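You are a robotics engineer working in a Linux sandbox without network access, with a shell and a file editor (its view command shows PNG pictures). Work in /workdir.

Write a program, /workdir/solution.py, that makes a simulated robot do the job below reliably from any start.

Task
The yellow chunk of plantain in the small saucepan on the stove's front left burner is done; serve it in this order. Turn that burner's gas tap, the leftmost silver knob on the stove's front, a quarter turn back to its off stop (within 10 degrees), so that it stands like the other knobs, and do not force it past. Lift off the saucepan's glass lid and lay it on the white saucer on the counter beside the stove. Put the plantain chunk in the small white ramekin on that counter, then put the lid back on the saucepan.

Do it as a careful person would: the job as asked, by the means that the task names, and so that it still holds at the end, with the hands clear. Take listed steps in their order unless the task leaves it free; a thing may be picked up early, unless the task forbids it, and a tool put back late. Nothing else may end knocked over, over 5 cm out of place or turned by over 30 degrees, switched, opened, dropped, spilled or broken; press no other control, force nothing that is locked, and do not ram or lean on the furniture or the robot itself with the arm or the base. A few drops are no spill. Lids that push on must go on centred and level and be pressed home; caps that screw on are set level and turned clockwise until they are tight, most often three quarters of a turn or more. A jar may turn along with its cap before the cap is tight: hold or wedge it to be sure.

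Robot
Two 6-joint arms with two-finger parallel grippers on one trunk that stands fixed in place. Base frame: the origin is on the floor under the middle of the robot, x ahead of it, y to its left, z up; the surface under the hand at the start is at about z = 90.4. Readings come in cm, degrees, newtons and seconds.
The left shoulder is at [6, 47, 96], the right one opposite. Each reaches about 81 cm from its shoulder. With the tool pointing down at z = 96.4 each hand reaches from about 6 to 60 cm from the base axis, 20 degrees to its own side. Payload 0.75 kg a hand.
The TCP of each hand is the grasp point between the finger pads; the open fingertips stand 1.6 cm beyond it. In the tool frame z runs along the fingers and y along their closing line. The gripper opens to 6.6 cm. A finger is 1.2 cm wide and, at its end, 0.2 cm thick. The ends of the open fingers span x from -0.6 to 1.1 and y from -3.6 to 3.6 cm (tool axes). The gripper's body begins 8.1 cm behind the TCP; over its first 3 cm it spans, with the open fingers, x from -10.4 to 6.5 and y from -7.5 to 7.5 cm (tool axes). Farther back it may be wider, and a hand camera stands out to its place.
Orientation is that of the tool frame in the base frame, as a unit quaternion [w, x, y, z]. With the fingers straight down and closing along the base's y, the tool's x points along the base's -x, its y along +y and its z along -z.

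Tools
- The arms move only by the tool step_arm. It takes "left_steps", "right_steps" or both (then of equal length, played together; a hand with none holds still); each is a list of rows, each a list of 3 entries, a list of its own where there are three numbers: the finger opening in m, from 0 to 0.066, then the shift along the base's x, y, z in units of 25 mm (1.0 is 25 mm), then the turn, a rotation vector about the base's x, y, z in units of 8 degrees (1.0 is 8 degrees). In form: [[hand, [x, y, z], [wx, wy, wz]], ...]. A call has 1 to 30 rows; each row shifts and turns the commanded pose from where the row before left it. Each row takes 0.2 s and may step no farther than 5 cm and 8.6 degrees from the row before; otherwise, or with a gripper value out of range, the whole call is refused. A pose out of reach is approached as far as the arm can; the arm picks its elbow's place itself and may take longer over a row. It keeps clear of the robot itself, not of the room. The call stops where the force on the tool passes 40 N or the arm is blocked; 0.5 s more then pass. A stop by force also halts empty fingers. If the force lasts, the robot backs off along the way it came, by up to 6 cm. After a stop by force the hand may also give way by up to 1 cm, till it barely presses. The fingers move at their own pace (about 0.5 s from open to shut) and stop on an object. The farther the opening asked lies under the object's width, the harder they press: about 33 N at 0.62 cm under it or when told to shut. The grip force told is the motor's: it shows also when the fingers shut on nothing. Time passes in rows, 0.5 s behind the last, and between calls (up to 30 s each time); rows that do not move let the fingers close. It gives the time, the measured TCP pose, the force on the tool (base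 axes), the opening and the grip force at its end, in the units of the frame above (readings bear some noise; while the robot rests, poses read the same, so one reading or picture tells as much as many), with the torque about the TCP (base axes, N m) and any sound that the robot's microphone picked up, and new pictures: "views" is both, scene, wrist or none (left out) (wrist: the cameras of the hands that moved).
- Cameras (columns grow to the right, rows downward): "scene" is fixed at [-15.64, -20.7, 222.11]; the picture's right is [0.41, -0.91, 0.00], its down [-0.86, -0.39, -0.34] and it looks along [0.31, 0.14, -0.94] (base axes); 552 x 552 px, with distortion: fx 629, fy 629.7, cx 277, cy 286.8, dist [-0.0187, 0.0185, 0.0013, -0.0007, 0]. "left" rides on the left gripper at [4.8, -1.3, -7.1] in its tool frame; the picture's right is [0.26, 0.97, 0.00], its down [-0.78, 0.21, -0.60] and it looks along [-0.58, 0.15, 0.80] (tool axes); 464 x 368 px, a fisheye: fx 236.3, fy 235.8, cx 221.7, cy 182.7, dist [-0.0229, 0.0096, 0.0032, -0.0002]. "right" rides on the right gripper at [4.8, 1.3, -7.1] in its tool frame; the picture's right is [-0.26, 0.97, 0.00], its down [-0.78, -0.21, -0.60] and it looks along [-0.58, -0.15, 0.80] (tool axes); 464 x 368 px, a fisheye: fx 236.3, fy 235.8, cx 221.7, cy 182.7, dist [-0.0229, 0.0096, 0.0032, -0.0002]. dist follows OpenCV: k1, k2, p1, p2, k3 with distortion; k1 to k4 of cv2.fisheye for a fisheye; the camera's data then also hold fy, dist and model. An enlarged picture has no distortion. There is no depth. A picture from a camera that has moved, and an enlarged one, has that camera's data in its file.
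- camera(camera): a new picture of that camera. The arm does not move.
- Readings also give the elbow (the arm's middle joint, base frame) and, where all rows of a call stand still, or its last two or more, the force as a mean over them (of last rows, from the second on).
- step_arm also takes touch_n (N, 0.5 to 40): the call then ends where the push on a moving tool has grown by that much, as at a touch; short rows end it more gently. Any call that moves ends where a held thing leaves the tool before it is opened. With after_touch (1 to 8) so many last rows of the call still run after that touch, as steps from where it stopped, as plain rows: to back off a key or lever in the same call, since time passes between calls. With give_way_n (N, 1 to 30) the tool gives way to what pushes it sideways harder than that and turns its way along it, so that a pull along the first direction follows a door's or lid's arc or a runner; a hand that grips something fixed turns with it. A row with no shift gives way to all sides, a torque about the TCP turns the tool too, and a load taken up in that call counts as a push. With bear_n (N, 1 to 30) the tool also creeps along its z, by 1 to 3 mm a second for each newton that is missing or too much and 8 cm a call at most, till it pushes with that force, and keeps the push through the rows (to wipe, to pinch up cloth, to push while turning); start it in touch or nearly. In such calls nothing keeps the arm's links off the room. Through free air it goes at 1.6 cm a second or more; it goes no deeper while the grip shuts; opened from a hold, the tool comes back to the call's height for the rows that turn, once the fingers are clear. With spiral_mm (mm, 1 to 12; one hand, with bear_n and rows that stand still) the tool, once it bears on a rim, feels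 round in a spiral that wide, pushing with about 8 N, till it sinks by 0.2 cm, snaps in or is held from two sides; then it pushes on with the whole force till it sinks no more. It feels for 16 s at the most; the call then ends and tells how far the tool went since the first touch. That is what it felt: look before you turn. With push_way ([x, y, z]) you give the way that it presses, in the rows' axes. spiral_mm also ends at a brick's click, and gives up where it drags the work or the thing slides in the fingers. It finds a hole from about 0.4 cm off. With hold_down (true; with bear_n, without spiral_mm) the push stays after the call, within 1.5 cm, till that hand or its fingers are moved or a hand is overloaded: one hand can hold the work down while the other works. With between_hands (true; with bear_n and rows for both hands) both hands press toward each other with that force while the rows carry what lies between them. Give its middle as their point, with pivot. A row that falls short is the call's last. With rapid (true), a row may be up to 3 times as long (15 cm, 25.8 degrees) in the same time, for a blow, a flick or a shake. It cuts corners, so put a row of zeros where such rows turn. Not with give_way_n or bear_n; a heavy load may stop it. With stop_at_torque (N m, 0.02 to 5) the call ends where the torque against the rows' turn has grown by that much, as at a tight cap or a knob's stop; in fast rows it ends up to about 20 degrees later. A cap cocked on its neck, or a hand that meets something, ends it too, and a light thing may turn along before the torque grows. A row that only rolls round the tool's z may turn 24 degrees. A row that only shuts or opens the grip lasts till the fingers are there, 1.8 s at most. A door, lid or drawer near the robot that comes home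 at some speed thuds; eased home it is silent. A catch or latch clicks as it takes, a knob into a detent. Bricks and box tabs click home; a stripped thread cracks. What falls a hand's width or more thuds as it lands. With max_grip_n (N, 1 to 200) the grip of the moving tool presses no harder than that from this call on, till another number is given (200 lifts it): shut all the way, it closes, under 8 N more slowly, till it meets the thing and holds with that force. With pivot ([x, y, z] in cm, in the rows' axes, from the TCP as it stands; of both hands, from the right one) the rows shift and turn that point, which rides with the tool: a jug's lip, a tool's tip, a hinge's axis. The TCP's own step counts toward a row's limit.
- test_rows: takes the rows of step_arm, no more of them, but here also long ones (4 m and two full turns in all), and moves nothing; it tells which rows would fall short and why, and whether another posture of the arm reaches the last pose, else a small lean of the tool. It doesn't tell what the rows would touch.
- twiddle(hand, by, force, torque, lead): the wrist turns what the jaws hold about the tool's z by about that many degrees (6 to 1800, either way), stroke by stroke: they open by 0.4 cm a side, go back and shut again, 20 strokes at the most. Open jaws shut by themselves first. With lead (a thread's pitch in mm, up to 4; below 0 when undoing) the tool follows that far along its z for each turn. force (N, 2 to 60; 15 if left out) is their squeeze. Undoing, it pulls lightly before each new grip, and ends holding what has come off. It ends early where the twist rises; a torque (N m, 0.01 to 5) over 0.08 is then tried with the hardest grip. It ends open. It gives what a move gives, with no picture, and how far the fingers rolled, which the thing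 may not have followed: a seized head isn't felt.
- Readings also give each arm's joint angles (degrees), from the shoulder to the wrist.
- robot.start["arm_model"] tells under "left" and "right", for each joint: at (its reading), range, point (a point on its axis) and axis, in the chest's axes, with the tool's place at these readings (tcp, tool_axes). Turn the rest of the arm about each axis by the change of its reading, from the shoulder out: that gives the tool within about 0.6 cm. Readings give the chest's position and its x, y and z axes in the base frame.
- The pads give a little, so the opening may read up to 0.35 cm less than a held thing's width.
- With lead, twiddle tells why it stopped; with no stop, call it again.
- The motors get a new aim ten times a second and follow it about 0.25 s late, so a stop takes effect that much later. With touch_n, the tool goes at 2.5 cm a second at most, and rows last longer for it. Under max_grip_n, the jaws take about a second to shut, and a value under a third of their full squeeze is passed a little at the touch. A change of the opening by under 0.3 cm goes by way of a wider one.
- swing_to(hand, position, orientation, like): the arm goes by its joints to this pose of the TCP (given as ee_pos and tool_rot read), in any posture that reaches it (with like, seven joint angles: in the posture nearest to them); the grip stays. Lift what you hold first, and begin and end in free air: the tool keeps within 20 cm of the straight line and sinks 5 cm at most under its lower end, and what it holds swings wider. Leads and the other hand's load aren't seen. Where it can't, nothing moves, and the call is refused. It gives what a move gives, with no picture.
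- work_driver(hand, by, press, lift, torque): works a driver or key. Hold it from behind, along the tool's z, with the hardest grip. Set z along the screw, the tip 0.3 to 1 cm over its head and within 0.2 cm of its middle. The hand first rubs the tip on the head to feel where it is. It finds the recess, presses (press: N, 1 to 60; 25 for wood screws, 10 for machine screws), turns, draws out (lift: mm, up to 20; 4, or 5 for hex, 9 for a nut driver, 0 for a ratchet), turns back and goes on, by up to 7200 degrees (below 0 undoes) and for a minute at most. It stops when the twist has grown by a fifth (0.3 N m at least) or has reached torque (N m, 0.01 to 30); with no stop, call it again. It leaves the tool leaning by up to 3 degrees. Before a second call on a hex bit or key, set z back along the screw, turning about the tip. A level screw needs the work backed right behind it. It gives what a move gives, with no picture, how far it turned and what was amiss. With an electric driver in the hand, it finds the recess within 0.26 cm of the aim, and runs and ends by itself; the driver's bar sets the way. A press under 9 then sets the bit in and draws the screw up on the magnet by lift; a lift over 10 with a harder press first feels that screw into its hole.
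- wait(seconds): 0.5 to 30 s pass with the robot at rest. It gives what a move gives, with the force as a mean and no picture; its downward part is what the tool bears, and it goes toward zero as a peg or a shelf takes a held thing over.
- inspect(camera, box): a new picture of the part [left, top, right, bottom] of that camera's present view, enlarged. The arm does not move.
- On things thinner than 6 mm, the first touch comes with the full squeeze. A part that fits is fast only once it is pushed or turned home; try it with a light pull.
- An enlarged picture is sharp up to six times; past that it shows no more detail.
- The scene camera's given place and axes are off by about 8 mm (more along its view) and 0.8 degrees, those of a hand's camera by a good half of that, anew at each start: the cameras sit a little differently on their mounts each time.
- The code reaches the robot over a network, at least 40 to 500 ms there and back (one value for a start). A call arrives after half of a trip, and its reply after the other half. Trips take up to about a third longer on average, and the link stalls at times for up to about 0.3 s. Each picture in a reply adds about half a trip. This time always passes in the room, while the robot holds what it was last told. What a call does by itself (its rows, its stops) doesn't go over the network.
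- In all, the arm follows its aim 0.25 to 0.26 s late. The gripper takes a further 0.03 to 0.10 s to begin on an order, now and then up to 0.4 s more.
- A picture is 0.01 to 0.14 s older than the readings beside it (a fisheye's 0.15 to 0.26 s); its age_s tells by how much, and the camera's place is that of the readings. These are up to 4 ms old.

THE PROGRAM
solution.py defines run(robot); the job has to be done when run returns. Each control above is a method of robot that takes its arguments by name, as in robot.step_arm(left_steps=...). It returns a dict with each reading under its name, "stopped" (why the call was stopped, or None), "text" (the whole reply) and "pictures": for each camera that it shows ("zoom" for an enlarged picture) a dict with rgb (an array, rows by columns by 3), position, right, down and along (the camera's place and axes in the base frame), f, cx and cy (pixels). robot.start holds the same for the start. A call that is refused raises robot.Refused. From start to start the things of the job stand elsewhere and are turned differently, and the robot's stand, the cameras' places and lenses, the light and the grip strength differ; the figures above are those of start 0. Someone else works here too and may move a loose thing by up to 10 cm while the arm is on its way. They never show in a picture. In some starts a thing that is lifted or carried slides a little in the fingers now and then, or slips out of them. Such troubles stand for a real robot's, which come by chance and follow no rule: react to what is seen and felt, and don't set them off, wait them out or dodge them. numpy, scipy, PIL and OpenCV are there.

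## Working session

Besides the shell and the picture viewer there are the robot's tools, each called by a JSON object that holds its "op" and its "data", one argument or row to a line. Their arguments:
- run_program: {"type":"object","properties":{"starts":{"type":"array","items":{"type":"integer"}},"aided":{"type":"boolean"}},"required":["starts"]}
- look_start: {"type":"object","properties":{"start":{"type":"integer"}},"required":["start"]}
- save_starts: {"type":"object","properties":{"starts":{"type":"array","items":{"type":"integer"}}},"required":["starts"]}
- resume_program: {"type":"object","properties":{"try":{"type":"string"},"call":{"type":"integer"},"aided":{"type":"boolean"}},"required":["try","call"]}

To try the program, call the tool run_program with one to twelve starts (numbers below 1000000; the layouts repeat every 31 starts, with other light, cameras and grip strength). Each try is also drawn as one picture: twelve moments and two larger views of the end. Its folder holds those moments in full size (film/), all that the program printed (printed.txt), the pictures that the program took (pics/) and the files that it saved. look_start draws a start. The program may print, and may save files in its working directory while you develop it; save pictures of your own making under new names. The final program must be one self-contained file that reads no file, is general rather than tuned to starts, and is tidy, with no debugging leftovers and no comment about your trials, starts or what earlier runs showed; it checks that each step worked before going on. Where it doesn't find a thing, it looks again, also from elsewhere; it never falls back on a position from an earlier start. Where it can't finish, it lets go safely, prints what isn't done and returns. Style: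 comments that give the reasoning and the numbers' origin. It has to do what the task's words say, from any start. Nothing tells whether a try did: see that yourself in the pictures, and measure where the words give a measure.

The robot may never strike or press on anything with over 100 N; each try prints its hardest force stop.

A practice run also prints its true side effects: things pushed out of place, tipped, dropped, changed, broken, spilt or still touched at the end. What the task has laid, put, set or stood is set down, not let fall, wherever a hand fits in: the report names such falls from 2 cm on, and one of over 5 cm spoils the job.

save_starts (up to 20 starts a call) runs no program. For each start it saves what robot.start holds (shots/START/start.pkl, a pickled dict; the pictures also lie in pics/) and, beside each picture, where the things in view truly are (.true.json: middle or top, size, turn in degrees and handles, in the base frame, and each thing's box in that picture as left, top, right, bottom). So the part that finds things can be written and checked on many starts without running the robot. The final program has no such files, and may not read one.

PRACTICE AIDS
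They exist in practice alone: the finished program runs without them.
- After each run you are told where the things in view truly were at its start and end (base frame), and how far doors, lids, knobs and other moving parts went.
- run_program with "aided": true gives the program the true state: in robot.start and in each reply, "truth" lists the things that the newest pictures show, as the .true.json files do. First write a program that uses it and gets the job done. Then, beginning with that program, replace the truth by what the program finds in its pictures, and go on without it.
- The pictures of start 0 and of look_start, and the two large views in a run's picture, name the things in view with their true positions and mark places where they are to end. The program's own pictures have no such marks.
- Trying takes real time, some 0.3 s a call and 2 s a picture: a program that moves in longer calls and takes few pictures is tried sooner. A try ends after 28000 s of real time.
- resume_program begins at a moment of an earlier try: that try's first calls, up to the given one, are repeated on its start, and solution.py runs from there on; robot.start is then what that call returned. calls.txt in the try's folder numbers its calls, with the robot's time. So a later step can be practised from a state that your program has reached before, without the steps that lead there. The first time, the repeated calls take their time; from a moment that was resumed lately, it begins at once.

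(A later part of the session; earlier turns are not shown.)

{"op": "run_program", "data": {
  "starts": [1000,1003,1006,1009,1012,1015,1018,1021,1024,1027]
}}

```text
start 1000: the program ran to its end; ended at 199 s after 145 calls; force stops 0; side effects: none; picture: runs/033_start1000/film.png
truly, at the start (base frame, cm): front left burner knob middle [28.1, -27.4, 85.4], turned to 90.0 degrees (shut 0.0, open 160.0); saucepan lid middle [43.5, -30.8, 103.0], turned -90.0 degrees; saucer middle [57.8, -5.7, 90.9], turned -93.0 degrees; fried plantain chunk middle [43.5, -30.8, 95.3], turned -90.0 degrees; ramekin middle [39.4, -4.7, 92.5], turned 174.0 degrees; saucepan middle [41.1, -36.7, 97.5], turned -112.0 degrees; back left burner knob middle [28.1, -34.9, 85.4], turned to 0.0 degrees (shut 0.0, open 160.0); spark button middle [28.5, -21.0, 85.1], slid to -0.0 (shut 0.0, open 0.4); oven knob middle [28.1, -45.0, 85.4], turned to 0.0 degrees (shut 0.0, open 210.0); stew pot lid middle [47.5, -59.0, 104.3], turned -90.0 degrees; stew pot middle [47.5, -59.0, 97.7], turned -30.0 degrees; back right burner knob middle [28.1, -54.8, 85.4], turned to 0.0 degrees (shut 0.0, open 160.0); tall pot lid middle [68.5, -31.8, 108.0], turned -90.0 degrees; tall pot middle [68.5, -31.8, 99.6], turned -70.0 degrees; front right burner knob middle [28.1, -62.6, 85.4], turned to 0.0 degrees (shut 0.0, open 160.0)
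truly, at the end (base frame, cm): front left burner knob middle [28.1, -27.4, 85.4], turned to -0.0 degrees (shut 0.0, open 160.0); saucepan lid middle [43.5, -31.0, 103.0], turned -91.0 degrees; saucer middle [57.9, -5.7, 90.9], turned -93.0 degrees; fried plantain chunk middle [39.3, -4.7, 92.1], turned -61.0 degrees; ramekin middle [39.4, -4.7, 92.5], turned 174.0 degrees; saucepan middle [41.1, -36.7, 97.5], turned -112.0 degrees; back left burner knob middle [28.1, -34.9, 85.4], turned to 0.0 degrees (shut 0.0, open 160.0); spark button middle [28.5, -21.0, 85.1], slid to -0.0 (shut 0.0, open 0.4); oven knob middle [28.1, -45.0, 85.4], turned to 0.0 degrees (shut 0.0, open 210.0); stew pot lid middle [47.5, -59.0, 104.3], turned -90.0 degrees; stew pot middle [47.5, -59.0, 97.7], turned -30.0 degrees; back right burner knob middle [28.1, -54.8, 85.4], turned to 0.0 degrees (shut 0.0, open 160.0); tall pot lid middle [68.5, -31.8, 108.0], turned -90.0 degrees; tall pot middle [68.5, -31.8, 99.6], turned -70.0 degrees; front right burner knob middle [28.1, -62.6, 85.4], turned to 0.0 degrees (shut 0.0, open 160.0)
truly, parts that move: front left burner knob turns from 0 (shut) to 160 (open) degrees: 90 at the start, -0 to 90 on the way, -0 at the end; back left burner knob turns from 0 (shut) to 160 (open) degrees: 0 at the start, 0 to 0 on the way, 0 at the end; spark button slides from 0 (shut) to 4 (open) mm: -0 at the start, -0 to -0 on the way, -0 at the end; oven knob turns from 0 (shut) to 210 (open) degrees: 0 at the start, 0 to 0 on the way, 0 at the end; back right burner knob turns from 0 (shut) to 160 (open) degrees: 0 at the start, 0 to 0 on the way, 0 at the end; front right burner knob turns from 0 (shut) to 160 (open) degrees: 0 at the start, 0 to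 0 on the way, 0 at the end; oven door turns from 0 (shut) to 88 (open) degrees: -0 at the start, -0 to -0 on the way, -0 at the end; hood fan turns from 0 (shut) to 360 (open) degrees: 0 at the start, 0 to 0 on the way, 0 at the end

start 1003: the program ran to its end; ended at 314 s after 221 calls; force stops 0; side effects: none; picture: runs/033_start1003/film.png
truly, at the start (base frame, cm): front left burner knob middle [28.1, -17.4, 85.4], turned to 90.0 degrees (shut 0.0, open 160.0); saucepan lid middle [43.5, -20.8, 103.0], turned -90.0 degrees; saucer middle [57.5, 9.6, 90.9], turned -10.0 degrees; fried plantain chunk middle [43.5, -20.8, 95.3], turned -90.0 degrees; ramekin middle [37.8, 11.2, 92.5], turned -102.0 degrees; saucepan middle [41.1, -26.7, 97.5], turned -112.0 degrees; stew pot lid middle [47.5, -49.0, 104.3], turned -90.0 degrees; back left burner knob middle [28.1, -24.9, 85.4], turned to 0.0 degrees (shut 0.0, open 160.0); oven knob middle [28.1, -35.0, 85.4], turned to 0.0 degrees (shut 0.0, open 210.0); stew pot middle [47.5, -49.0, 97.7], turned -30.0 degrees; back right burner knob middle [28.1, -44.8, 85.4], turned to 0.0 degrees (shut 0.0, open 160.0); spark button middle [28.5, -11.0, 85.1], slid to -0.0 (shut 0.0, open 0.4); tall pot lid middle [68.5, -21.8, 108.0], turned -90.0 degrees; front right burner knob middle [28.1, -52.6, 85.4], turned to 0.0 degrees (shut 0.0, open 160.0); tall pot middle [68.5, -21.8, 99.6], turned -70.0 degrees
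truly, at the end (base frame, cm): front left burner knob middle [28.1, -17.4, 85.4], turned to -0.0 degrees (shut 0.0, open 160.0); saucepan lid middle [43.5, -20.7, 103.0], turned -88.0 degrees; saucer middle [57.5, 9.5, 90.9], turned -10.0 degrees; fried plantain chunk middle [38.3, 12.7, 92.1], turned -61.0 degrees; ramekin middle [37.6, 11.2, 92.5], turned -103.0 degrees; saucepan middle [41.1, -26.7, 97.5], turned -112.0 degrees; stew pot lid middle [47.5, -49.0, 104.3], turned -90.0 degrees; back left burner knob middle [28.1, -24.9, 85.4], turned to 0.0 degrees (shut 0.0, open 160.0); oven knob middle [28.1, -35.0, 85.4], turned to 0.0 degrees (shut 0.0, open 210.0); stew pot middle [47.5, -49.0, 97.7], turned -30.0 degrees; back right burner knob middle [28.1, -44.8, 85.4], turned to 0.0 degrees (shut 0.0, open 160.0); spark button middle [28.5, -11.0, 85.1], slid to -0.0 (shut 0.0, open 0.4); tall pot lid middle [68.5, -21.8, 108.0], turned -90.0 degrees; front right burner knob middle [28.1, -52.6, 85.4], turned to 0.0 degrees (shut 0.0, open 160.0); tall pot middle [68.5, -21.8, 99.6], turned -70.0 degrees
truly, parts that move: front left burner knob turns from 0 (shut) to 160 (open) degrees: 90 at the start, -0 to 90 on the way, -0 at the end; back left burner knob turns from 0 (shut) to 160 (open) degrees: 0 at the start, 0 to 0 on the way, 0 at the end; oven knob turns from 0 (shut) to 210 (open) degrees: 0 at the start, 0 to 0 on the way, 0 at the end; back right burner knob turns from 0 (shut) to 160 (open) degrees: 0 at the start, 0 to 0 on the way, 0 at the end; spark button slides from 0 (shut) to 4 (open) mm: -0 at the start, -0 to -0 on the way, -0 at the end; front right burner knob turns from 0 (shut) to 160 (open) degrees: 0 at the start, 0 to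 0 on the way, 0 at the end; oven door turns from 0 (shut) to 88 (open) degrees: -0 at the start, -0 to -0 on the way, -0 at the end; hood fan turns from 0 (shut) to 360 (open) degrees: 0 at the start, 0 to 0 on the way, 0 at the end

start 1006: the program ran to its end; ended at 208 s after 146 calls; force stops 0; side effects: none; picture: runs/033_start1006/film.png
truly, at the start (base frame, cm): front left burner knob middle [28.1, -32.4, 85.4], turned to 90.0 degrees (shut 0.0, open 160.0); saucepan lid middle [43.5, -35.8, 103.0], turned -90.0 degrees; saucer middle [56.3, -4.2, 90.9], turned -92.0 degrees; fried plantain chunk middle [43.5, -35.8, 95.3], turned -90.0 degrees; ramekin middle [35.1, -12.1, 92.5], turned -21.0 degrees; saucepan middle [41.1, -41.7, 97.5], turned -112.0 degrees; stew pot lid middle [47.5, -64.0, 104.3], turned -90.0 degrees; back left burner knob middle [28.1, -39.9, 85.4], turned to 0.0 degrees (shut 0.0, open 160.0); stew pot middle [47.5, -64.0, 97.7], turned -30.0 degrees; oven knob middle [28.1, -50.0, 85.4], turned to 0.0 degrees (shut 0.0, open 210.0); gas valve middle [20.0, -75.8, 116.8], turned to -0.0 degrees (shut 0.0, open 90.0); back right burner knob middle [28.1, -59.8, 85.4], turned to 0.0 degrees (shut 0.0, open 160.0); spark button middle [28.5, -26.0, 85.1], slid to -0.0 (shut 0.0, open 0.4); tall pot lid middle [68.5, -36.8, 108.0], turned -90.0 degrees; front right burner knob middle [28.1, -67.6, 85.4], turned to 0.0 degrees (shut 0.0, open 160.0); tall pot middle [68.5, -36.8, 99.6], turned -70.0 degrees
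truly, at the end (base frame, cm): front left burner knob middle [28.1, -32.4, 85.4], turned to -0.0 degrees (shut 0.0, open 160.0); saucepan lid middle [43.4, -35.7, 103.0], turned -87.0 degrees; saucer middle [56.3, -4.2, 90.9], turned -93.0 degrees; fried plantain chunk middle [35.0, -12.0, 92.1], turned -53.0 degrees; ramekin middle [35.1, -12.1, 92.5], turned -21.0 degrees; saucepan middle [41.1, -41.7, 97.5], turned -112.0 degrees; stew pot lid middle [47.5, -64.0, 104.3], turned -90.0 degrees; stew pot middle [47.5, -64.0, 97.7], turned -30.0 degrees; back left burner knob middle [28.1, -39.9, 85.4], turned to 0.0 degrees (shut 0.0, open 160.0); oven knob middle [28.1, -50.0, 85.4], turned to 0.0 degrees (shut 0.0, open 210.0); gas valve middle [20.0, -75.8, 116.8], turned to -0.0 degrees (shut 0.0, open 90.0); back right burner knob middle [28.1, -59.8, 85.4], turned to 0.0 degrees (shut 0.0, open 160.0); spark button middle [28.5, -26.0, 85.1], slid to -0.0 (shut 0.0, open 0.4); tall pot lid middle [68.5, -36.8, 108.0], turned -90.0 degrees; front right burner knob middle [28.1, -67.6, 85.4], turned to 0.0 degrees (shut 0.0, open 160.0); tall pot middle [68.5, -36.8, 99.6], turned -70.0 degrees
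truly, parts that move: front left burner knob turns from 0 (shut) to 160 (open) degrees: 90 at the start, -0 to 90 on the way, -0 at the end; back left burner knob turns from 0 (shut) to 160 (open) degrees: 0 at the start, 0 to 0 on the way, 0 at the end; oven knob turns from 0 (shut) to 210 (open) degrees: 0 at the start, 0 to 0 on the way, 0 at the end; gas valve turns from 0 (shut) to 90 (open) degrees: -0 at the start, -0 to -0 on the way, -0 at the end; back right burner knob turns from 0 (shut) to 160 (open) degrees: 0 at the start, 0 to 0 on the way, 0 at the end; spark button slides from 0 (shut) to 4 (open) mm: -0 at the start, -0 to -0 on the way, -0 at the end; front right burner knob turns from 0 (shut) to 160 (open) degrees: 0 at the start, 0 to 0 on the way, 0 at the end; oven door turns from 0 (shut) to 88 (open) degrees: -0 at the start, -0 to -0 on the way, -0 at the end

start 1009: the program ran to its end; ended at 200 s after 145 calls; force stops 0; side effects: none; picture: runs/033_start1009/film.png
truly, at the start (base frame, cm): front left burner knob middle [28.1, -27.4, 85.4], turned to 90.0 degrees (shut 0.0, open 160.0); saucepan lid middle [43.5, -30.8, 103.0], turned -90.0 degrees; saucer middle [57.5, -8.6, 90.9], turned 99.0 degrees; fried plantain chunk middle [43.5, -30.8, 95.3], turned -90.0 degrees; ramekin middle [37.3, -1.7, 92.5], turned -93.0 degrees; saucepan middle [41.1, -36.7, 97.5], turned -112.0 degrees; back left burner knob middle [28.1, -34.9, 85.4], turned to 0.0 degrees (shut 0.0, open 160.0); stew pot lid middle [47.5, -59.0, 104.3], turned -90.0 degrees; oven knob middle [28.1, -45.0, 85.4], turned to 0.0 degrees (shut 0.0, open 210.0); gas valve middle [20.0, -70.8, 116.8], turned to -0.0 degrees (shut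 0.0, open 90.0); spark button middle [28.5, -21.0, 85.1], slid to -0.0 (shut 0.0, open 0.4); stew pot middle [47.5, -59.0, 97.7], turned -30.0 degrees; back right burner knob middle [28.1, -54.8, 85.4], turned to 0.0 degrees (shut 0.0, open 160.0); front right burner knob middle [28.1, -62.6, 85.4], turned to 0.0 degrees (shut 0.0, open 160.0); tall pot lid middle [68.5, -31.8, 108.0], turned -90.0 degrees; tall pot middle [68.5, -31.8, 99.6], turned -70.0 degrees
truly, at the end (base frame, cm): front left burner knob middle [28.1, -27.4, 85.4], turned to -0.0 degrees (shut 0.0, open 160.0); saucepan lid middle [43.5, -30.8, 103.0], turned -92.0 degrees; saucer middle [57.5, -8.6, 90.9], turned 99.0 degrees; fried plantain chunk middle [37.4, -1.4, 92.1], turned -62.0 degrees; ramekin middle [37.3, -1.7, 92.5], turned -93.0 degrees; saucepan middle [41.1, -36.7, 97.5], turned -112.0 degrees; back left burner knob middle [28.1, -34.9, 85.4], turned to 0.0 degrees (shut 0.0, open 160.0); stew pot lid middle [47.5, -59.0, 104.3], turned -90.0 degrees; oven knob middle [28.1, -45.0, 85.4], turned to 0.0 degrees (shut 0.0, open 210.0); gas valve middle [20.0, -70.8, 116.8], turned to -0.0 degrees (shut 0.0, open 90.0); spark button middle [28.5, -21.0, 85.1], slid to -0.0 (shut 0.0, open 0.4); stew pot middle [47.5, -59.0, 97.7], turned -30.0 degrees; back right burner knob middle [28.1, -54.8, 85.4], turned to 0.0 degrees (shut 0.0, open 160.0); tall pot lid middle [68.5, -31.8, 108.0], turned -90.0 degrees; front right burner knob middle [28.1, -62.6, 85.4], turned to 0.0 degrees (shut 0.0, open 160.0); tall pot middle [68.5, -31.8, 99.6], turned -70.0 degrees
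truly, parts that move: front left burner knob turns from 0 (shut) to 160 (open) degrees: 90 at the start, -0 to 90 on the way, -0 at the end; back left burner knob turns from 0 (shut) to 160 (open) degrees: 0 at the start, 0 to 0 on the way, 0 at the end; oven knob turns from 0 (shut) to 210 (open) degrees: 0 at the start, 0 to 0 on the way, 0 at the end; gas valve turns from 0 (shut) to 90 (open) degrees: -0 at the start, -0 to -0 on the way, -0 at the end; spark button slides from 0 (shut) to 4 (open) mm: -0 at the start, -0 to -0 on the way, -0 at the end; back right burner knob turns from 0 (shut) to 160 (open) degrees: 0 at the start, 0 to 0 on the way, 0 at the end; front right burner knob turns from 0 (shut) to 160 (open) degrees: 0 at the start, 0 to 0 on the way, 0 at the end; oven door turns from 0 (shut) to 88 (open) degrees: -0 at the start, -0 to -0 on the way, -0 at the end

start 1012: the program ran to its end; ended at 335 s after 222 calls; force stops 0; side effects: none; picture: runs/033_start1012/film.png
truly, at the start (base frame, cm): front left burner knob middle [28.1, -17.4, 85.4], turned to 90.0 degrees (shut 0.0, open 160.0); saucepan lid middle [43.5, -20.8, 103.0], turned -90.0 degrees; saucer middle [54.3, 14.4, 90.9], turned -52.0 degrees; fried plantain chunk middle [43.5, -20.8, 95.3], turned -90.0 degrees; ramekin middle [33.8, 1.2, 92.5], turned -82.0 degrees; saucepan middle [41.1, -26.7, 97.5], turned -112.0 degrees; stew pot lid middle [47.5, -49.0, 104.3], turned -90.0 degrees; gas valve middle [20.0, -60.8, 116.8], turned to -0.0 degrees (shut 0.0, open 90.0); back left burner knob middle [28.1, -24.9, 85.4], turned to 0.0 degrees (shut 0.0, open 160.0); oven knob middle [28.1, -35.0, 85.4], turned to 0.0 degrees (shut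 0.0, open 210.0); stew pot middle [47.5, -49.0, 97.7], turned -30.0 degrees; back right burner knob middle [28.1, -44.8, 85.4], turned to 0.0 degrees (shut 0.0, open 160.0); spark button middle [28.5, -11.0, 85.1], slid to -0.0 (shut 0.0, open 0.4); tall pot lid middle [68.5, -21.8, 108.0], turned -90.0 degrees; front right burner knob middle [28.1, -52.6, 85.4], turned to 0.0 degrees (shut 0.0, open 160.0); tall pot middle [68.5, -21.8, 99.6], turned -70.0 degrees
truly, at the end (base frame, cm): front left burner knob middle [28.1, -17.4, 85.4], turned to -0.0 degrees (shut 0.0, open 160.0); saucepan lid middle [43.5, -20.7, 103.0], turned -89.0 degrees; saucer middle [54.3, 14.4, 90.9], turned -52.0 degrees; fried plantain chunk middle [33.8, 1.4, 92.1], turned -65.0 degrees; ramekin middle [33.8, 1.2, 92.5], turned -82.0 degrees; saucepan middle [41.1, -26.7, 97.5], turned -112.0 degrees; stew pot lid middle [47.5, -49.0, 104.3], turned -90.0 degrees; back left burner knob middle [28.1, -24.9, 85.4], turned to 0.0 degrees (shut 0.0, open 160.0); gas valve middle [20.0, -60.8, 116.8], turned to -0.0 degrees (shut 0.0, open 90.0); oven knob middle [28.1, -35.0, 85.4], turned to 0.0 degrees (shut 0.0, open 210.0); stew pot middle [47.5, -49.0, 97.7], turned -30.0 degrees; back right burner knob middle [28.1, -44.8, 85.4], turned to 0.0 degrees (shut 0.0, open 160.0); spark button middle [28.5, -11.0, 85.1], slid to -0.0 (shut 0.0, open 0.4); tall pot lid middle [68.5, -21.8, 108.0], turned -90.0 degrees; front right burner knob middle [28.1, -52.6, 85.4], turned to 0.0 degrees (shut 0.0, open 160.0); tall pot middle [68.5, -21.8, 99.6], turned -70.0 degrees
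truly, parts that move: front left burner knob turns from 0 (shut) to 160 (open) degrees: 90 at the start, -0 to 90 on the way, -0 at the end; gas valve turns from 0 (shut) to 90 (open) degrees: -0 at the start, -0 to -0 on the way, -0 at the end; back left burner knob turns from 0 (shut) to 160 (open) degrees: 0 at the start, 0 to 0 on the way, 0 at the end; oven knob turns from 0 (shut) to 210 (open) degrees: 0 at the start, 0 to 0 on the way, 0 at the end; back right burner knob turns from 0 (shut) to 160 (open) degrees: 0 at the start, 0 to 0 on the way, 0 at the end; spark button slides from 0 (shut) to 4 (open) mm: -0 at the start, -0 to -0 on the way, -0 at the end; front right burner knob turns from 0 (shut) to 160 (open) degrees: 0 at the start, 0 to 0 on the way, 0 at the end; oven door turns from 0 (shut) to 88 (open) degrees: -0 at the start, -0 to -0 on the way, -0 at the end

start 1015: the program ran to its end; ended at 366 s after 227 calls; force stops 0; side effects: none; picture: runs/033_start1015/film.png
truly, at the start (base frame, cm): front left burner knob middle [28.1, -17.4, 85.4], turned to 90.0 degrees (shut 0.0, open 160.0); saucepan lid middle [43.5, -20.8, 103.0], turned -90.0 degrees; saucer middle [55.3, 8.8, 90.9], turned 133.0 degrees; fried plantain chunk middle [43.5, -20.8, 95.3], turned -90.0 degrees; ramekin middle [36.6, 7.8, 92.5], turned 171.0 degrees; saucepan middle [41.1, -26.7, 97.5], turned -112.0 degrees; back left burner knob middle [28.1, -24.9, 85.4], turned to 0.0 degrees (shut 0.0, open 160.0); spark button middle [28.5, -11.0, 85.1], slid to -0.0 (shut 0.0, open 0.4); oven knob middle [28.1, -35.0, 85.4], turned to 0.0 degrees (shut 0.0, open 210.0); stew pot lid middle [47.5, -49.0, 104.3], turned -90.0 degrees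; back right burner knob middle [28.1, -44.8, 85.4], turned to 0.0 degrees (shut 0.0, open 160.0); stew pot middle [47.5, -49.0, 97.7], turned -30.0 degrees; tall pot lid middle [68.5, -21.8, 108.0], turned -90.0 degrees; front right burner knob middle [28.1, -52.6, 85.4], turned to 0.0 degrees (shut 0.0, open 160.0); tall pot middle [68.5, -21.8, 99.6], turned -70.0 degrees
truly, at the end (base frame, cm): front left burner knob middle [28.1, -17.4, 85.4], turned to -0.0 degrees (shut 0.0, open 160.0); saucepan lid middle [43.4, -20.8, 103.0], turned -90.0 degrees; saucer middle [55.4, 8.8, 90.9], turned 133.0 degrees; fried plantain chunk middle [37.0, 8.5, 92.1], turned -64.0 degrees; ramekin middle [36.6, 7.8, 92.5], turned 171.0 degrees; saucepan middle [41.1, -26.7, 97.5], turned -112.0 degrees; back left burner knob middle [28.1, -24.9, 85.4], turned to 0.0 degrees (shut 0.0, open 160.0); spark button middle [28.5, -11.0, 85.1], slid to -0.0 (shut 0.0, open 0.4); oven knob middle [28.1, -35.0, 85.4], turned to 0.0 degrees (shut 0.0, open 210.0); stew pot lid middle [47.5, -49.0, 104.3], turned -90.0 degrees; stew pot middle [47.5, -49.0, 97.7], turned -30.0 degrees; back right burner knob middle [28.1, -44.8, 85.4], turned to 0.0 degrees (shut 0.0, open 160.0); tall pot lid middle [68.5, -21.8, 108.0], turned -90.0 degrees
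truly, parts that move: front left burner knob turns from 0 (shut) to 160 (open) degrees: 90 at the start, -0 to 90 on the way, -0 at the end; back left burner knob turns from 0 (shut) to 160 (open) degrees: 0 at the start, 0 to 0 on the way, 0 at the end; spark button slides from 0 (shut) to 4 (open) mm: -0 at the start, -0 to -0 on the way, -0 at the end; oven knob turns from 0 (shut) to 210 (open) degrees: 0 at the start, 0 to 0 on the way, 0 at the end; back right burner knob turns from 0 (shut) to 160 (open) degrees: 0 at the start, 0 to 0 on the way, 0 at the end; front right burner knob turns from 0 (shut) to 160 (open) degrees: 0 at the start, 0 to 0 on the way, 0 at the end; oven door turns from 0 (shut) to 88 (open) degrees: -0 at the start, -0 to -0 on the way, -0 at the end; hood fan turns from 0 (shut) to 360 (open) degrees: 0 at the start, 0 to 0 on the way, 0 at the end

start 1018: the program ran to its end; ended at 211 s after 152 calls; force stops 0; side effects: none; picture: runs/033_start1018/film.png
truly, at the start (base frame, cm): front left burner knob middle [33.1, -37.4, 85.4], turned to 90.0 degrees (shut 0.0, open 160.0); saucepan lid middle [48.5, -40.8, 103.0], turned -90.0 degrees; saucer middle [62.2, -15.9, 90.9], turned 140.0 degrees; fried plantain chunk middle [48.5, -40.8, 95.3], turned -90.0 degrees; ramekin middle [44.0, -4.5, 92.5], turned 152.0 degrees; saucepan middle [46.1, -46.7, 97.5], turned -112.0 degrees; spark button middle [33.5, -31.0, 85.1], slid to -0.0 (shut 0.0, open 0.4); back left burner knob middle [33.1, -44.9, 85.4], turned to 0.0 degrees (shut 0.0, open 160.0); oven knob middle [33.1, -55.0, 85.4], turned to 0.0 degrees (shut 0.0, open 210.0)
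truly, at the end (base frame, cm): front left burner knob middle [33.1, -37.4, 85.4], turned to -0.0 degrees (shut 0.0, open 160.0); saucepan lid middle [48.6, -40.8, 103.0], turned -90.0 degrees; saucer middle [62.3, -15.9, 90.9], turned 139.0 degrees; fried plantain chunk middle [44.1, -3.9, 92.1], turned -50.0 degrees; ramekin middle [44.0, -4.4, 92.5], turned 153.0 degrees; saucepan middle [46.1, -46.7, 97.5], turned -112.0 degrees; spark button middle [33.5, -31.0, 85.1], slid to -0.0 (shut 0.0, open 0.4); back left burner knob middle [33.1, -44.9, 85.4], turned to 0.0 degrees (shut 0.0, open 160.0); oven knob middle [33.1, -55.0, 85.4], turned to 0.0 degrees (shut 0.0, open 210.0)
truly, parts that move: front left burner knob turns from 0 (shut) to 160 (open) degrees: 90 at the start, -0 to 90 on the way, -0 at the end; spark button slides from 0 (shut) to 4 (open) mm: -0 at the start, -0 to -0 on the way, -0 at the end; back left burner knob turns from 0 (shut) to 160 (open) degrees: 0 at the start, 0 to 0 on the way, 0 at the end; oven knob turns from 0 (shut) to 210 (open) degrees: 0 at the start, 0 to 0 on the way, 0 at the end; back right burner knob turns from 0 (shut) to 160 (open) degrees: 0 at the start, 0 to 0 on the way, 0 at the end; front right burner knob turns from 0 (shut) to 160 (open) degrees: 0 at the start, 0 to 0 on the way, 0 at the end; oven door turns from 0 (shut) to 88 (open) degrees: -0 at the start, -0 to -0 on the way, -0 at the end; hood fan turns from 0 (shut) to 360 (open) degrees: 0 at the start, 0 to 0 on the way, 0 at the end

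start 1021: the program ran to its end; ended at 369 s after 229 calls; force stops 0; side effects: none; picture: runs/033_start1021/film.png
truly, at the start (base frame, cm): front left burner knob middle [38.1, -17.4, 85.4], turned to 90.0 degrees (shut 0.0, open 160.0); saucepan lid middle [53.5, -20.8, 103.0], turned -90.0 degrees; saucer middle [61.5, 13.1, 90.9], turned 75.0 degrees; fried plantain chunk middle [53.5, -20.8, 95.3], turned -90.0 degrees; ramekin middle [46.3, 6.8, 92.5], turned -95.0 degrees; saucepan middle [51.1, -26.7, 97.5], turned -112.0 degrees; back left burner knob middle [38.1, -24.9, 85.4], turned to 0.0 degrees (shut 0.0, open 160.0); spark button middle [38.5, -11.0, 85.1], slid to -0.0 (shut 0.0, open 0.4); oven knob middle [38.1, -35.0, 85.4], turned to 0.0 degrees (shut 0.0, open 210.0); back right burner knob middle [38.1, -44.8, 85.4], turned to 0.0 degrees (shut 0.0, open 160.0); gas valve middle [30.0, -60.8, 116.8], turned to -0.0 degrees (shut 0.0, open 90.0); stew pot lid middle [57.5, -49.0, 104.3], turned -90.0 degrees
truly, at the end (base frame, cm): front left burner knob middle [38.1, -17.4, 85.4], turned to -0.0 degrees (shut 0.0, open 160.0); saucepan lid middle [53.4, -20.8, 103.0], turned -90.0 degrees; saucer middle [61.5, 13.1, 90.9], turned 74.0 degrees; fried plantain chunk middle [47.4, 8.1, 92.1], turned -68.0 degrees; ramekin middle [46.3, 6.8, 92.5], turned -95.0 degrees; saucepan middle [51.1, -26.7, 97.5], turned -112.0 degrees; back left burner knob middle [38.1, -24.9, 85.4], turned to 0.0 degrees (shut 0.0, open 160.0); spark button middle [38.5, -11.0, 85.1], slid to -0.0 (shut 0.0, open 0.4); oven knob middle [38.1, -35.0, 85.4], turned to 0.0 degrees (shut 0.0, open 210.0); gas valve middle [30.0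, -60.8, 116.8], turned to -0.0 degrees (shut 0.0, open 90.0); back right burner knob middle [38.1, -44.8, 85.4], turned to 0.0 degrees (shut 0.0, open 160.0); stew pot lid middle [57.5, -49.0, 104.3], turned -90.0 degrees
truly, parts that move: front left burner knob turns from 0 (shut) to 160 (open) degrees: 90 at the start, -0 to 90 on the way, -0 at the end; back left burner knob turns from 0 (shut) to 160 (open) degrees: 0 at the start, 0 to 0 on the way, 0 at the end; spark button slides from 0 (shut) to 4 (open) mm: -0 at the start, -0 to -0 on the way, -0 at the end; oven knob turns from 0 (shut) to 210 (open) degrees: 0 at the start, 0 to 0 on the way, 0 at the end; back right burner knob turns from 0 (shut) to 160 (open) degrees: 0 at the start, 0 to 0 on the way, 0 at the end; gas valve turns from 0 (shut) to 90 (open) degrees: -0 at the start, -0 to -0 on the way, -0 at the end; front right burner knob turns from 0 (shut) to 160 (open) degrees: 0 at the start, 0 to 0 on the way, 0 at the end; oven door turns from 0 (shut) to 88 (open) degrees: -0 at the start, -0 to -0 on the way, -0 at the end

start 1024: the program ran to its end; ended at 216 s after 147 calls; force stops 0; side effects: none; picture: runs/033_start1024/film.png
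truly, at the start (base frame, cm): front left burner knob middle [28.1, -32.4, 85.4], turned to 90.0 degrees (shut 0.0, open 160.0); saucepan lid middle [43.5, -35.8, 103.0], turned -90.0 degrees; saucer middle [55.7, -8.3, 90.9], turned 56.0 degrees; fried plantain chunk middle [43.5, -35.8, 95.3], turned -90.0 degrees; ramekin middle [36.6, -5.1, 92.5], turned -172.0 degrees; saucepan middle [41.1, -41.7, 97.5], turned -112.0 degrees; back left burner knob middle [28.1, -39.9, 85.4], turned to 0.0 degrees (shut 0.0, open 160.0); spark button middle [28.5, -26.0, 85.1], slid to -0.0 (shut 0.0, open 0.4); oven knob middle [28.1, -50.0, 85.4], turned to 0.0 degrees (shut 0.0, open 210.0); stew pot lid middle [47.5, -64.0, 104.3], turned -90.0 degrees; tall pot lid middle [68.5, -36.8, 108.0], turned -90.0 degrees; stew pot middle [47.5, -64.0, 97.7], turned -30.0 degrees; back right burner knob middle [28.1, -59.8, 85.4], turned to 0.0 degrees (shut 0.0, open 160.0); tall pot middle [68.5, -36.8, 99.6], turned -70.0 degrees; front right burner knob middle [28.1, -67.6, 85.4], turned to 0.0 degrees (shut 0.0, open 160.0)
truly, at the end (base frame, cm): front left burner knob middle [28.1, -32.4, 85.4], turned to -0.0 degrees (shut 0.0, open 160.0); saucepan lid middle [43.5, -35.9, 103.0], turned -90.0 degrees; saucer middle [55.8, -8.4, 90.9], turned 56.0 degrees; fried plantain chunk middle [36.9, -4.9, 92.1], turned -53.0 degrees; ramekin middle [36.6, -5.1, 92.5], turned -172.0 degrees; saucepan middle [41.1, -41.7, 97.5], turned -112.0 degrees; back left burner knob middle [28.1, -39.9, 85.4], turned to 0.0 degrees (shut 0.0, open 160.0); spark button middle [28.5, -26.0, 85.1], slid to -0.0 (shut 0.0, open 0.4); stew pot lid middle [47.5, -64.0, 104.3], turned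 -90.0 degrees; oven knob middle [28.1, -50.0, 85.4], turned to 0.0 degrees (shut 0.0, open 210.0); tall pot lid middle [68.5, -36.8, 108.0], turned -90.0 degrees; stew pot middle [47.5, -64.0, 97.7], turned -30.0 degrees; back right burner knob middle [28.1, -59.8, 85.4], turned to 0.0 degrees (shut 0.0, open 160.0); tall pot middle [68.5, -36.8, 99.6], turned -70.0 degrees
truly, parts that move: front left burner knob turns from 0 (shut) to 160 (open) degrees: 90 at the start, -0 to 90 on the way, -0 at the end; back left burner knob turns from 0 (shut) to 160 (open) degrees: 0 at the start, 0 to 0 on the way, 0 at the end; spark button slides from 0 (shut) to 4 (open) mm: -0 at the start, -0 to -0 on the way, -0 at the end; oven knob turns from 0 (shut) to 210 (open) degrees: 0 at the start, 0 to 0 on the way, 0 at the end; back right burner knob turns from 0 (shut) to 160 (open) degrees: 0 at the start, 0 to 0 on the way, 0 at the end; front right burner knob turns from 0 (shut) to 160 (open) degrees: 0 at the start, 0 to 0 on the way, 0 at the end; oven door turns from 0 (shut) to 88 (open) degrees: -0 at the start, -0 to -0 on the way, -0 at the end

start 1027: the program ran to its end; ended at 357 s after 230 calls; force stops 0; side effects: none; picture: runs/033_start1027/film.png
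truly, at the start (base frame, cm): front left burner knob middle [38.1, -17.4, 85.4], turned to 90.0 degrees (shut 0.0, open 160.0); saucepan lid middle [53.5, -20.8, 103.0], turned -90.0 degrees; saucer middle [61.3, 11.4, 90.9], turned 1.0 degrees; fried plantain chunk middle [53.5, -20.8, 95.3], turned -90.0 degrees; ramekin middle [45.4, 7.1, 92.5], turned -106.0 degrees; saucepan middle [51.1, -26.7, 97.5], turned -112.0 degrees; back left burner knob middle [38.1, -24.9, 85.4], turned to 0.0 degrees (shut 0.0, open 160.0); spark button middle [38.5, -11.0, 85.1], slid to -0.0 (shut 0.0, open 0.4); oven knob middle [38.1, -35.0, 85.4], turned to 0.0 degrees (shut 0.0, open 210.0); gas valve middle [30.0, -60.8, 116.8], turned to -0.0 degrees (shut 0.0, open 90.0); back right burner knob middle [38.1, -44.8, 85.4], turned to 0.0 degrees (shut 0.0, open 160.0); stew pot lid middle [57.5, -49.0, 104.3], turned -90.0 degrees
truly, at the end (base frame, cm): front left burner knob middle [38.1, -17.4, 85.4], turned to -0.0 degrees (shut 0.0, open 160.0); saucepan lid middle [53.5, -20.9, 103.0], turned -92.0 degrees; saucer middle [61.2, 11.2, 90.9], turned 1.0 degrees; fried plantain chunk middle [46.5, 8.3, 92.1], turned -62.0 degrees; ramekin middle [45.4, 7.1, 92.5], turned -106.0 degrees; saucepan middle [51.1, -26.7, 97.5], turned -112.0 degrees; back left burner knob middle [38.1, -24.9, 85.4], turned to 0.0 degrees (shut 0.0, open 160.0); spark button middle [38.5, -11.0, 85.1], slid to -0.0 (shut 0.0, open 0.4); oven knob middle [38.1, -35.0, 85.4], turned to 0.0 degrees (shut 0.0, open 210.0); gas valve middle [30.0, -60.8, 116.8], turned to -0.0 degrees (shut 0.0, open 90.0); back right burner knob middle [38.1, -44.8, 85.4], turned to 0.0 degrees (shut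 0.0, open 160.0); stew pot lid middle [57.5, -49.0, 104.3], turned -90.0 degrees
truly, parts that move: front left burner knob turns from 0 (shut) to 160 (open) degrees: 90 at the start, -0 to 90 on the way, -0 at the end; back left burner knob turns from 0 (shut) to 160 (open) degrees: 0 at the start, 0 to 0 on the way, 0 at the end; spark button slides from 0 (shut) to 4 (open) mm: -0 at the start, -0 to -0 on the way, -0 at the end; oven knob turns from 0 (shut) to 210 (open) degrees: 0 at the start, 0 to 0 on the way, 0 at the end; gas valve turns from 0 (shut) to 90 (open) degrees: -0 at the start, -0 to -0 on the way, -0 at the end; back right burner knob turns from 0 (shut) to 160 (open) degrees: 0 at the start, 0 to 0 on the way, 0 at the end; front right burner knob turns from 0 (shut) to 160 (open) degrees: 0 at the start, 0 to 0 on the way, 0 at the end; oven door turns from 0 (shut) to 88 (open) degrees: -0 at the start, -0 to -0 on the way, -0 at the end
```

```bash
cd /workdir && md5sum solution.py && ls runs | tail -15 && for d in runs/033_*; do echo "$d: printed=$(wc -c < $d/printed.txt) calls=$(wc -l < $d/calls.txt)"; done; ls runs/033_start1000
```

```text
15a0407b8fd44806704d67328b3718a5  solution.py
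031_start150
032_start167
032_start170
032_start179
032_start181
033_start1000
033_start1003
033_start1006
033_start1009
033_start1012
033_start1015
033_start1018
033_start1021
033_start1024
033_start1027
runs/033_start1000: printed=0 calls=145
runs/033_start1003: printed=0 calls=221
runs/033_start1006: printed=0 calls=146
runs/033_start1009: printed=0 calls=145
runs/033_start1012: printed=0 calls=222
runs/033_start1015: printed=0 calls=227
runs/033_start1018: printed=0 calls=152
runs/033_start1021: printed=0 calls=229
runs/033_start1024: printed=0 calls=147
runs/033_start1027: printed=0 calls=230
calls.txt
film
film.png
pics
printed.txt
solution.py
```

View /workdir/runs/033_start1000/film.png

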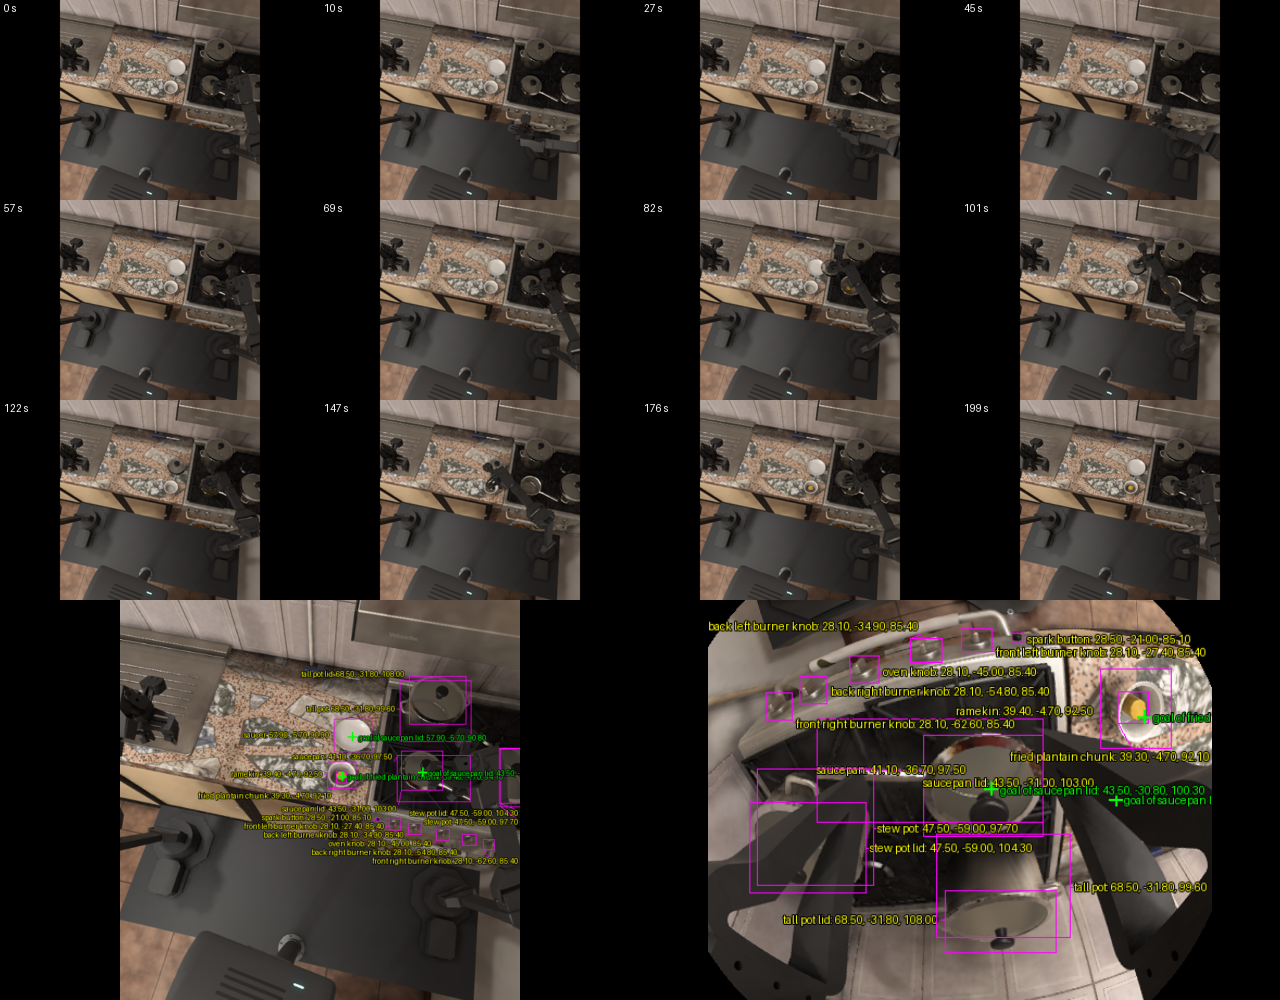

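View /workdir/runs/033_start1021/film.png

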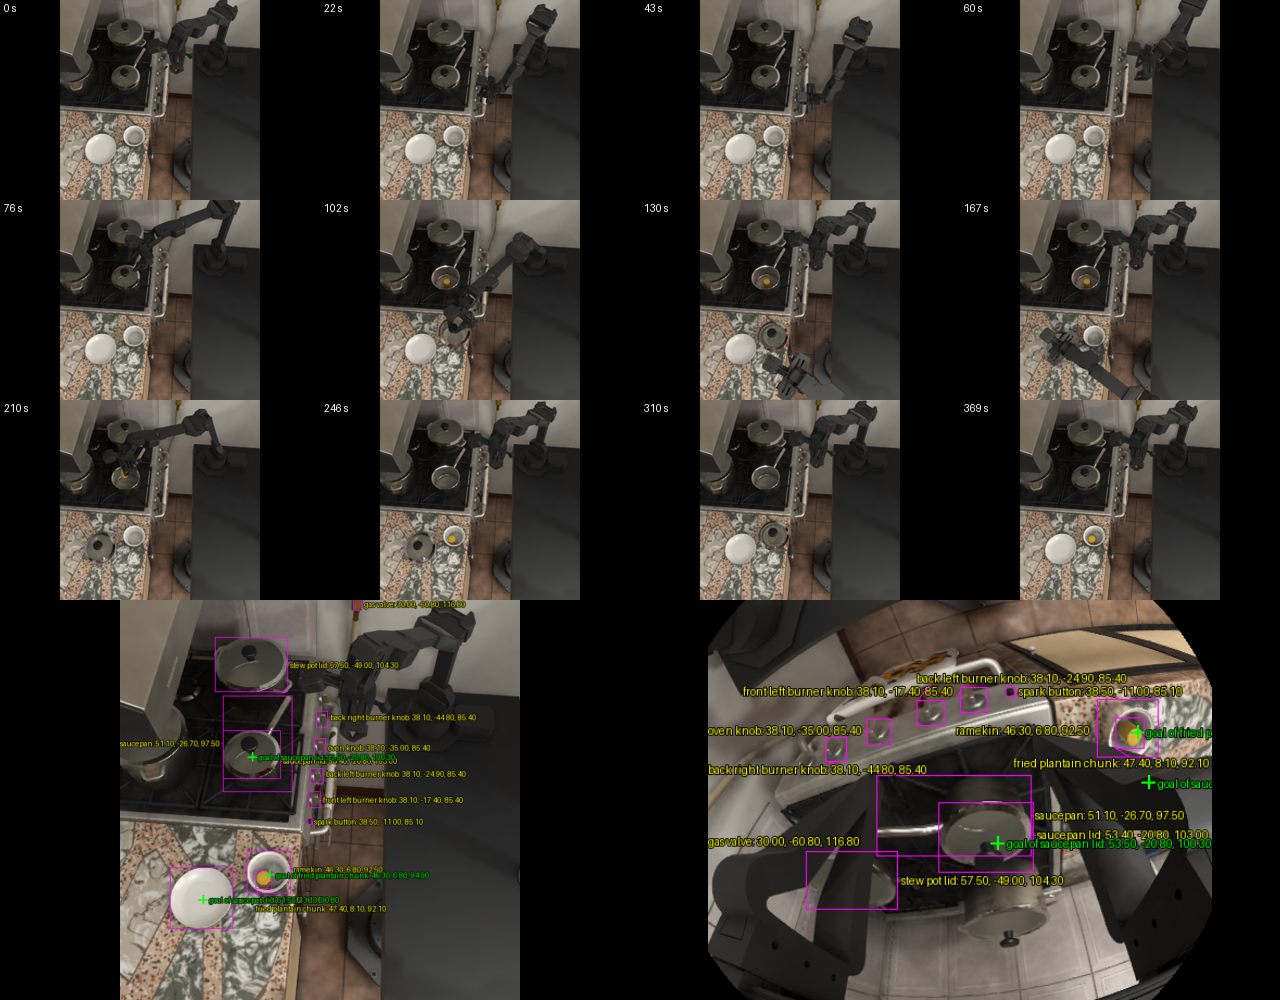

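```bash
cd /workdir && head -c 2500 runs/033_start1000/calls.txt; echo ...; for d in runs/033_*; do echo "== $d $(md5sum < $d/solution.py)"; grep -i -E "stop|slip|left the|thud|refus" $d/calls.txt | cut -c1-160 | head -12; done
```

```text
1 0.7 s camera
2 3.4 s step_arm
3 3.5 s camera
4 5.1 s step_arm
5 5.9 s step_arm
6 8.3 s step_arm
7 10.5 s step_arm
8 10.6 s camera
9 12.6 s step_arm
10 12.6 s camera
11 14.2 s step_arm
12 15.8 s step_arm
13 15.9 s camera
14 16.9 s step_arm
15 17.0 s camera
16 18.8 s step_arm
17 21.4 s step_arm
18 22.6 s step_arm
19 24.7 s step_arm
20 27.1 s step_arm
21 27.9 s step_arm
22 28.0 s camera
23 29.4 s step_arm
24 31.8 s step_arm
25 31.9 s camera
26 32.9 s step_arm
27 33.7 s step_arm
28 33.7 s camera
29 35.6 s step_arm
30 37.9 s step_arm
31 41.3 s step_arm
32 42.8 s step_arm
33 45.0 s step_arm
34 47.2 s step_arm
35 49.4 s step_arm
36 50.2 s step_arm
37 50.2 s camera
38 51.9 s step_arm
39 54.2 s step_arm
40 55.0 s step_arm
41 57.2 s step_arm
42 57.3 s camera
43 57.8 s camera
44 59.4 s step_arm
45 62.0 s step_arm
46 62.8 s step_arm
47 62.9 s camera
48 66.0 s step_arm
49 66.1 s camera
50 69.1 s step_arm
51 69.2 s camera
52 72.4 s step_arm
53 73.8 s step_arm
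54 75.7 s step_arm
55 76.7 s step_arm
56 76.8 s camera
57 77.8 s step_arm
58 79.8 s step_arm
59 81.8 s step_arm
60 83.8 s step_arm
61 84.5 s step_arm
62 84.6 s camera
63 86.6 s step_arm
64 86.7 s camera
65 88.7 s step_arm
66 88.7 s camera
67 90.7 s step_arm
68 90.8 s camera
69 92.9 s step_arm
70 94.7 s step_arm
71 96.9 s step_arm
72 98.7 s step_arm
73 99.7 s step_arm
74 101.2 s step_arm
75 101.3 s camera
76 103.8 s step_arm
77 105.6 s step_arm
78 107.4 s step_arm
79 109.2 s step_arm
80 111.0 s step_arm
81 111.7 s step_arm
82 111.8 s camera
83 112.1 s camera
84 114.1 s step_arm
85 114.2 s camera
86 116.4 s step_arm
87 116.5 s camera
88 118.3 s step_arm
89 120.1 s step_arm
90 122.2 s step_arm
91 125.6 s step_arm
92 126.6 s step_arm
93 128.5 s step_arm
94 130.5 s step_arm
95 132.5 s step_arm
96 133.3 s step_arm
97 133.3 s camera
98 134.6 s step_arm
99 134.6 s camera
100 136.6 s step_arm
101 136.6 s camera
102 138.6 s step_arm
103 139.5 s step_arm
104 140.5 s step_arm
105 142.1 s step_arm
106 143.9 s step_arm
107 145.4 s step_arm
108 147.0 s step_arm
109 147.1 s camera
110 149.5 s step_arm
111 151.3 s step_arm
112 153.2 s step_arm
113 153.9 s step_arm
114 154.0 s camera
115 157.1 s step_arm
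116 157.2 s camera
117 160.1 s step_arm
118 160.2 s camera
119 163.7 s step_arm
120 165.0 s step_arm
121 167.0 s step_arm
122 167.1 s camera
123 169.4 s step_arm
124 170.3 s step_arm
125 172.1 s step_arm
126 174.1 s step_arm
127 176.1 s step_arm
128 178.0 s step_arm
129 178.8 s step_arm
130 178.9 s camera
131 181.0 s step_arm
132 ...
== runs/033_start1000 15a0407b8fd44806704d67328b3718a5  -
== runs/033_start1003 15a0407b8fd44806704d67328b3718a5  -
== runs/033_start1006 15a0407b8fd44806704d67328b3718a5  -
== runs/033_start1009 15a0407b8fd44806704d67328b3718a5  -
== runs/033_start1012 15a0407b8fd44806704d67328b3718a5  -
== runs/033_start1015 15a0407b8fd44806704d67328b3718a5  -
== runs/033_start1018 15a0407b8fd44806704d67328b3718a5  -
== runs/033_start1021 15a0407b8fd44806704d67328b3718a5  -
== runs/033_start1024 15a0407b8fd44806704d67328b3718a5  -
== runs/033_start1027 15a0407b8fd44806704d67328b3718a5  -
```

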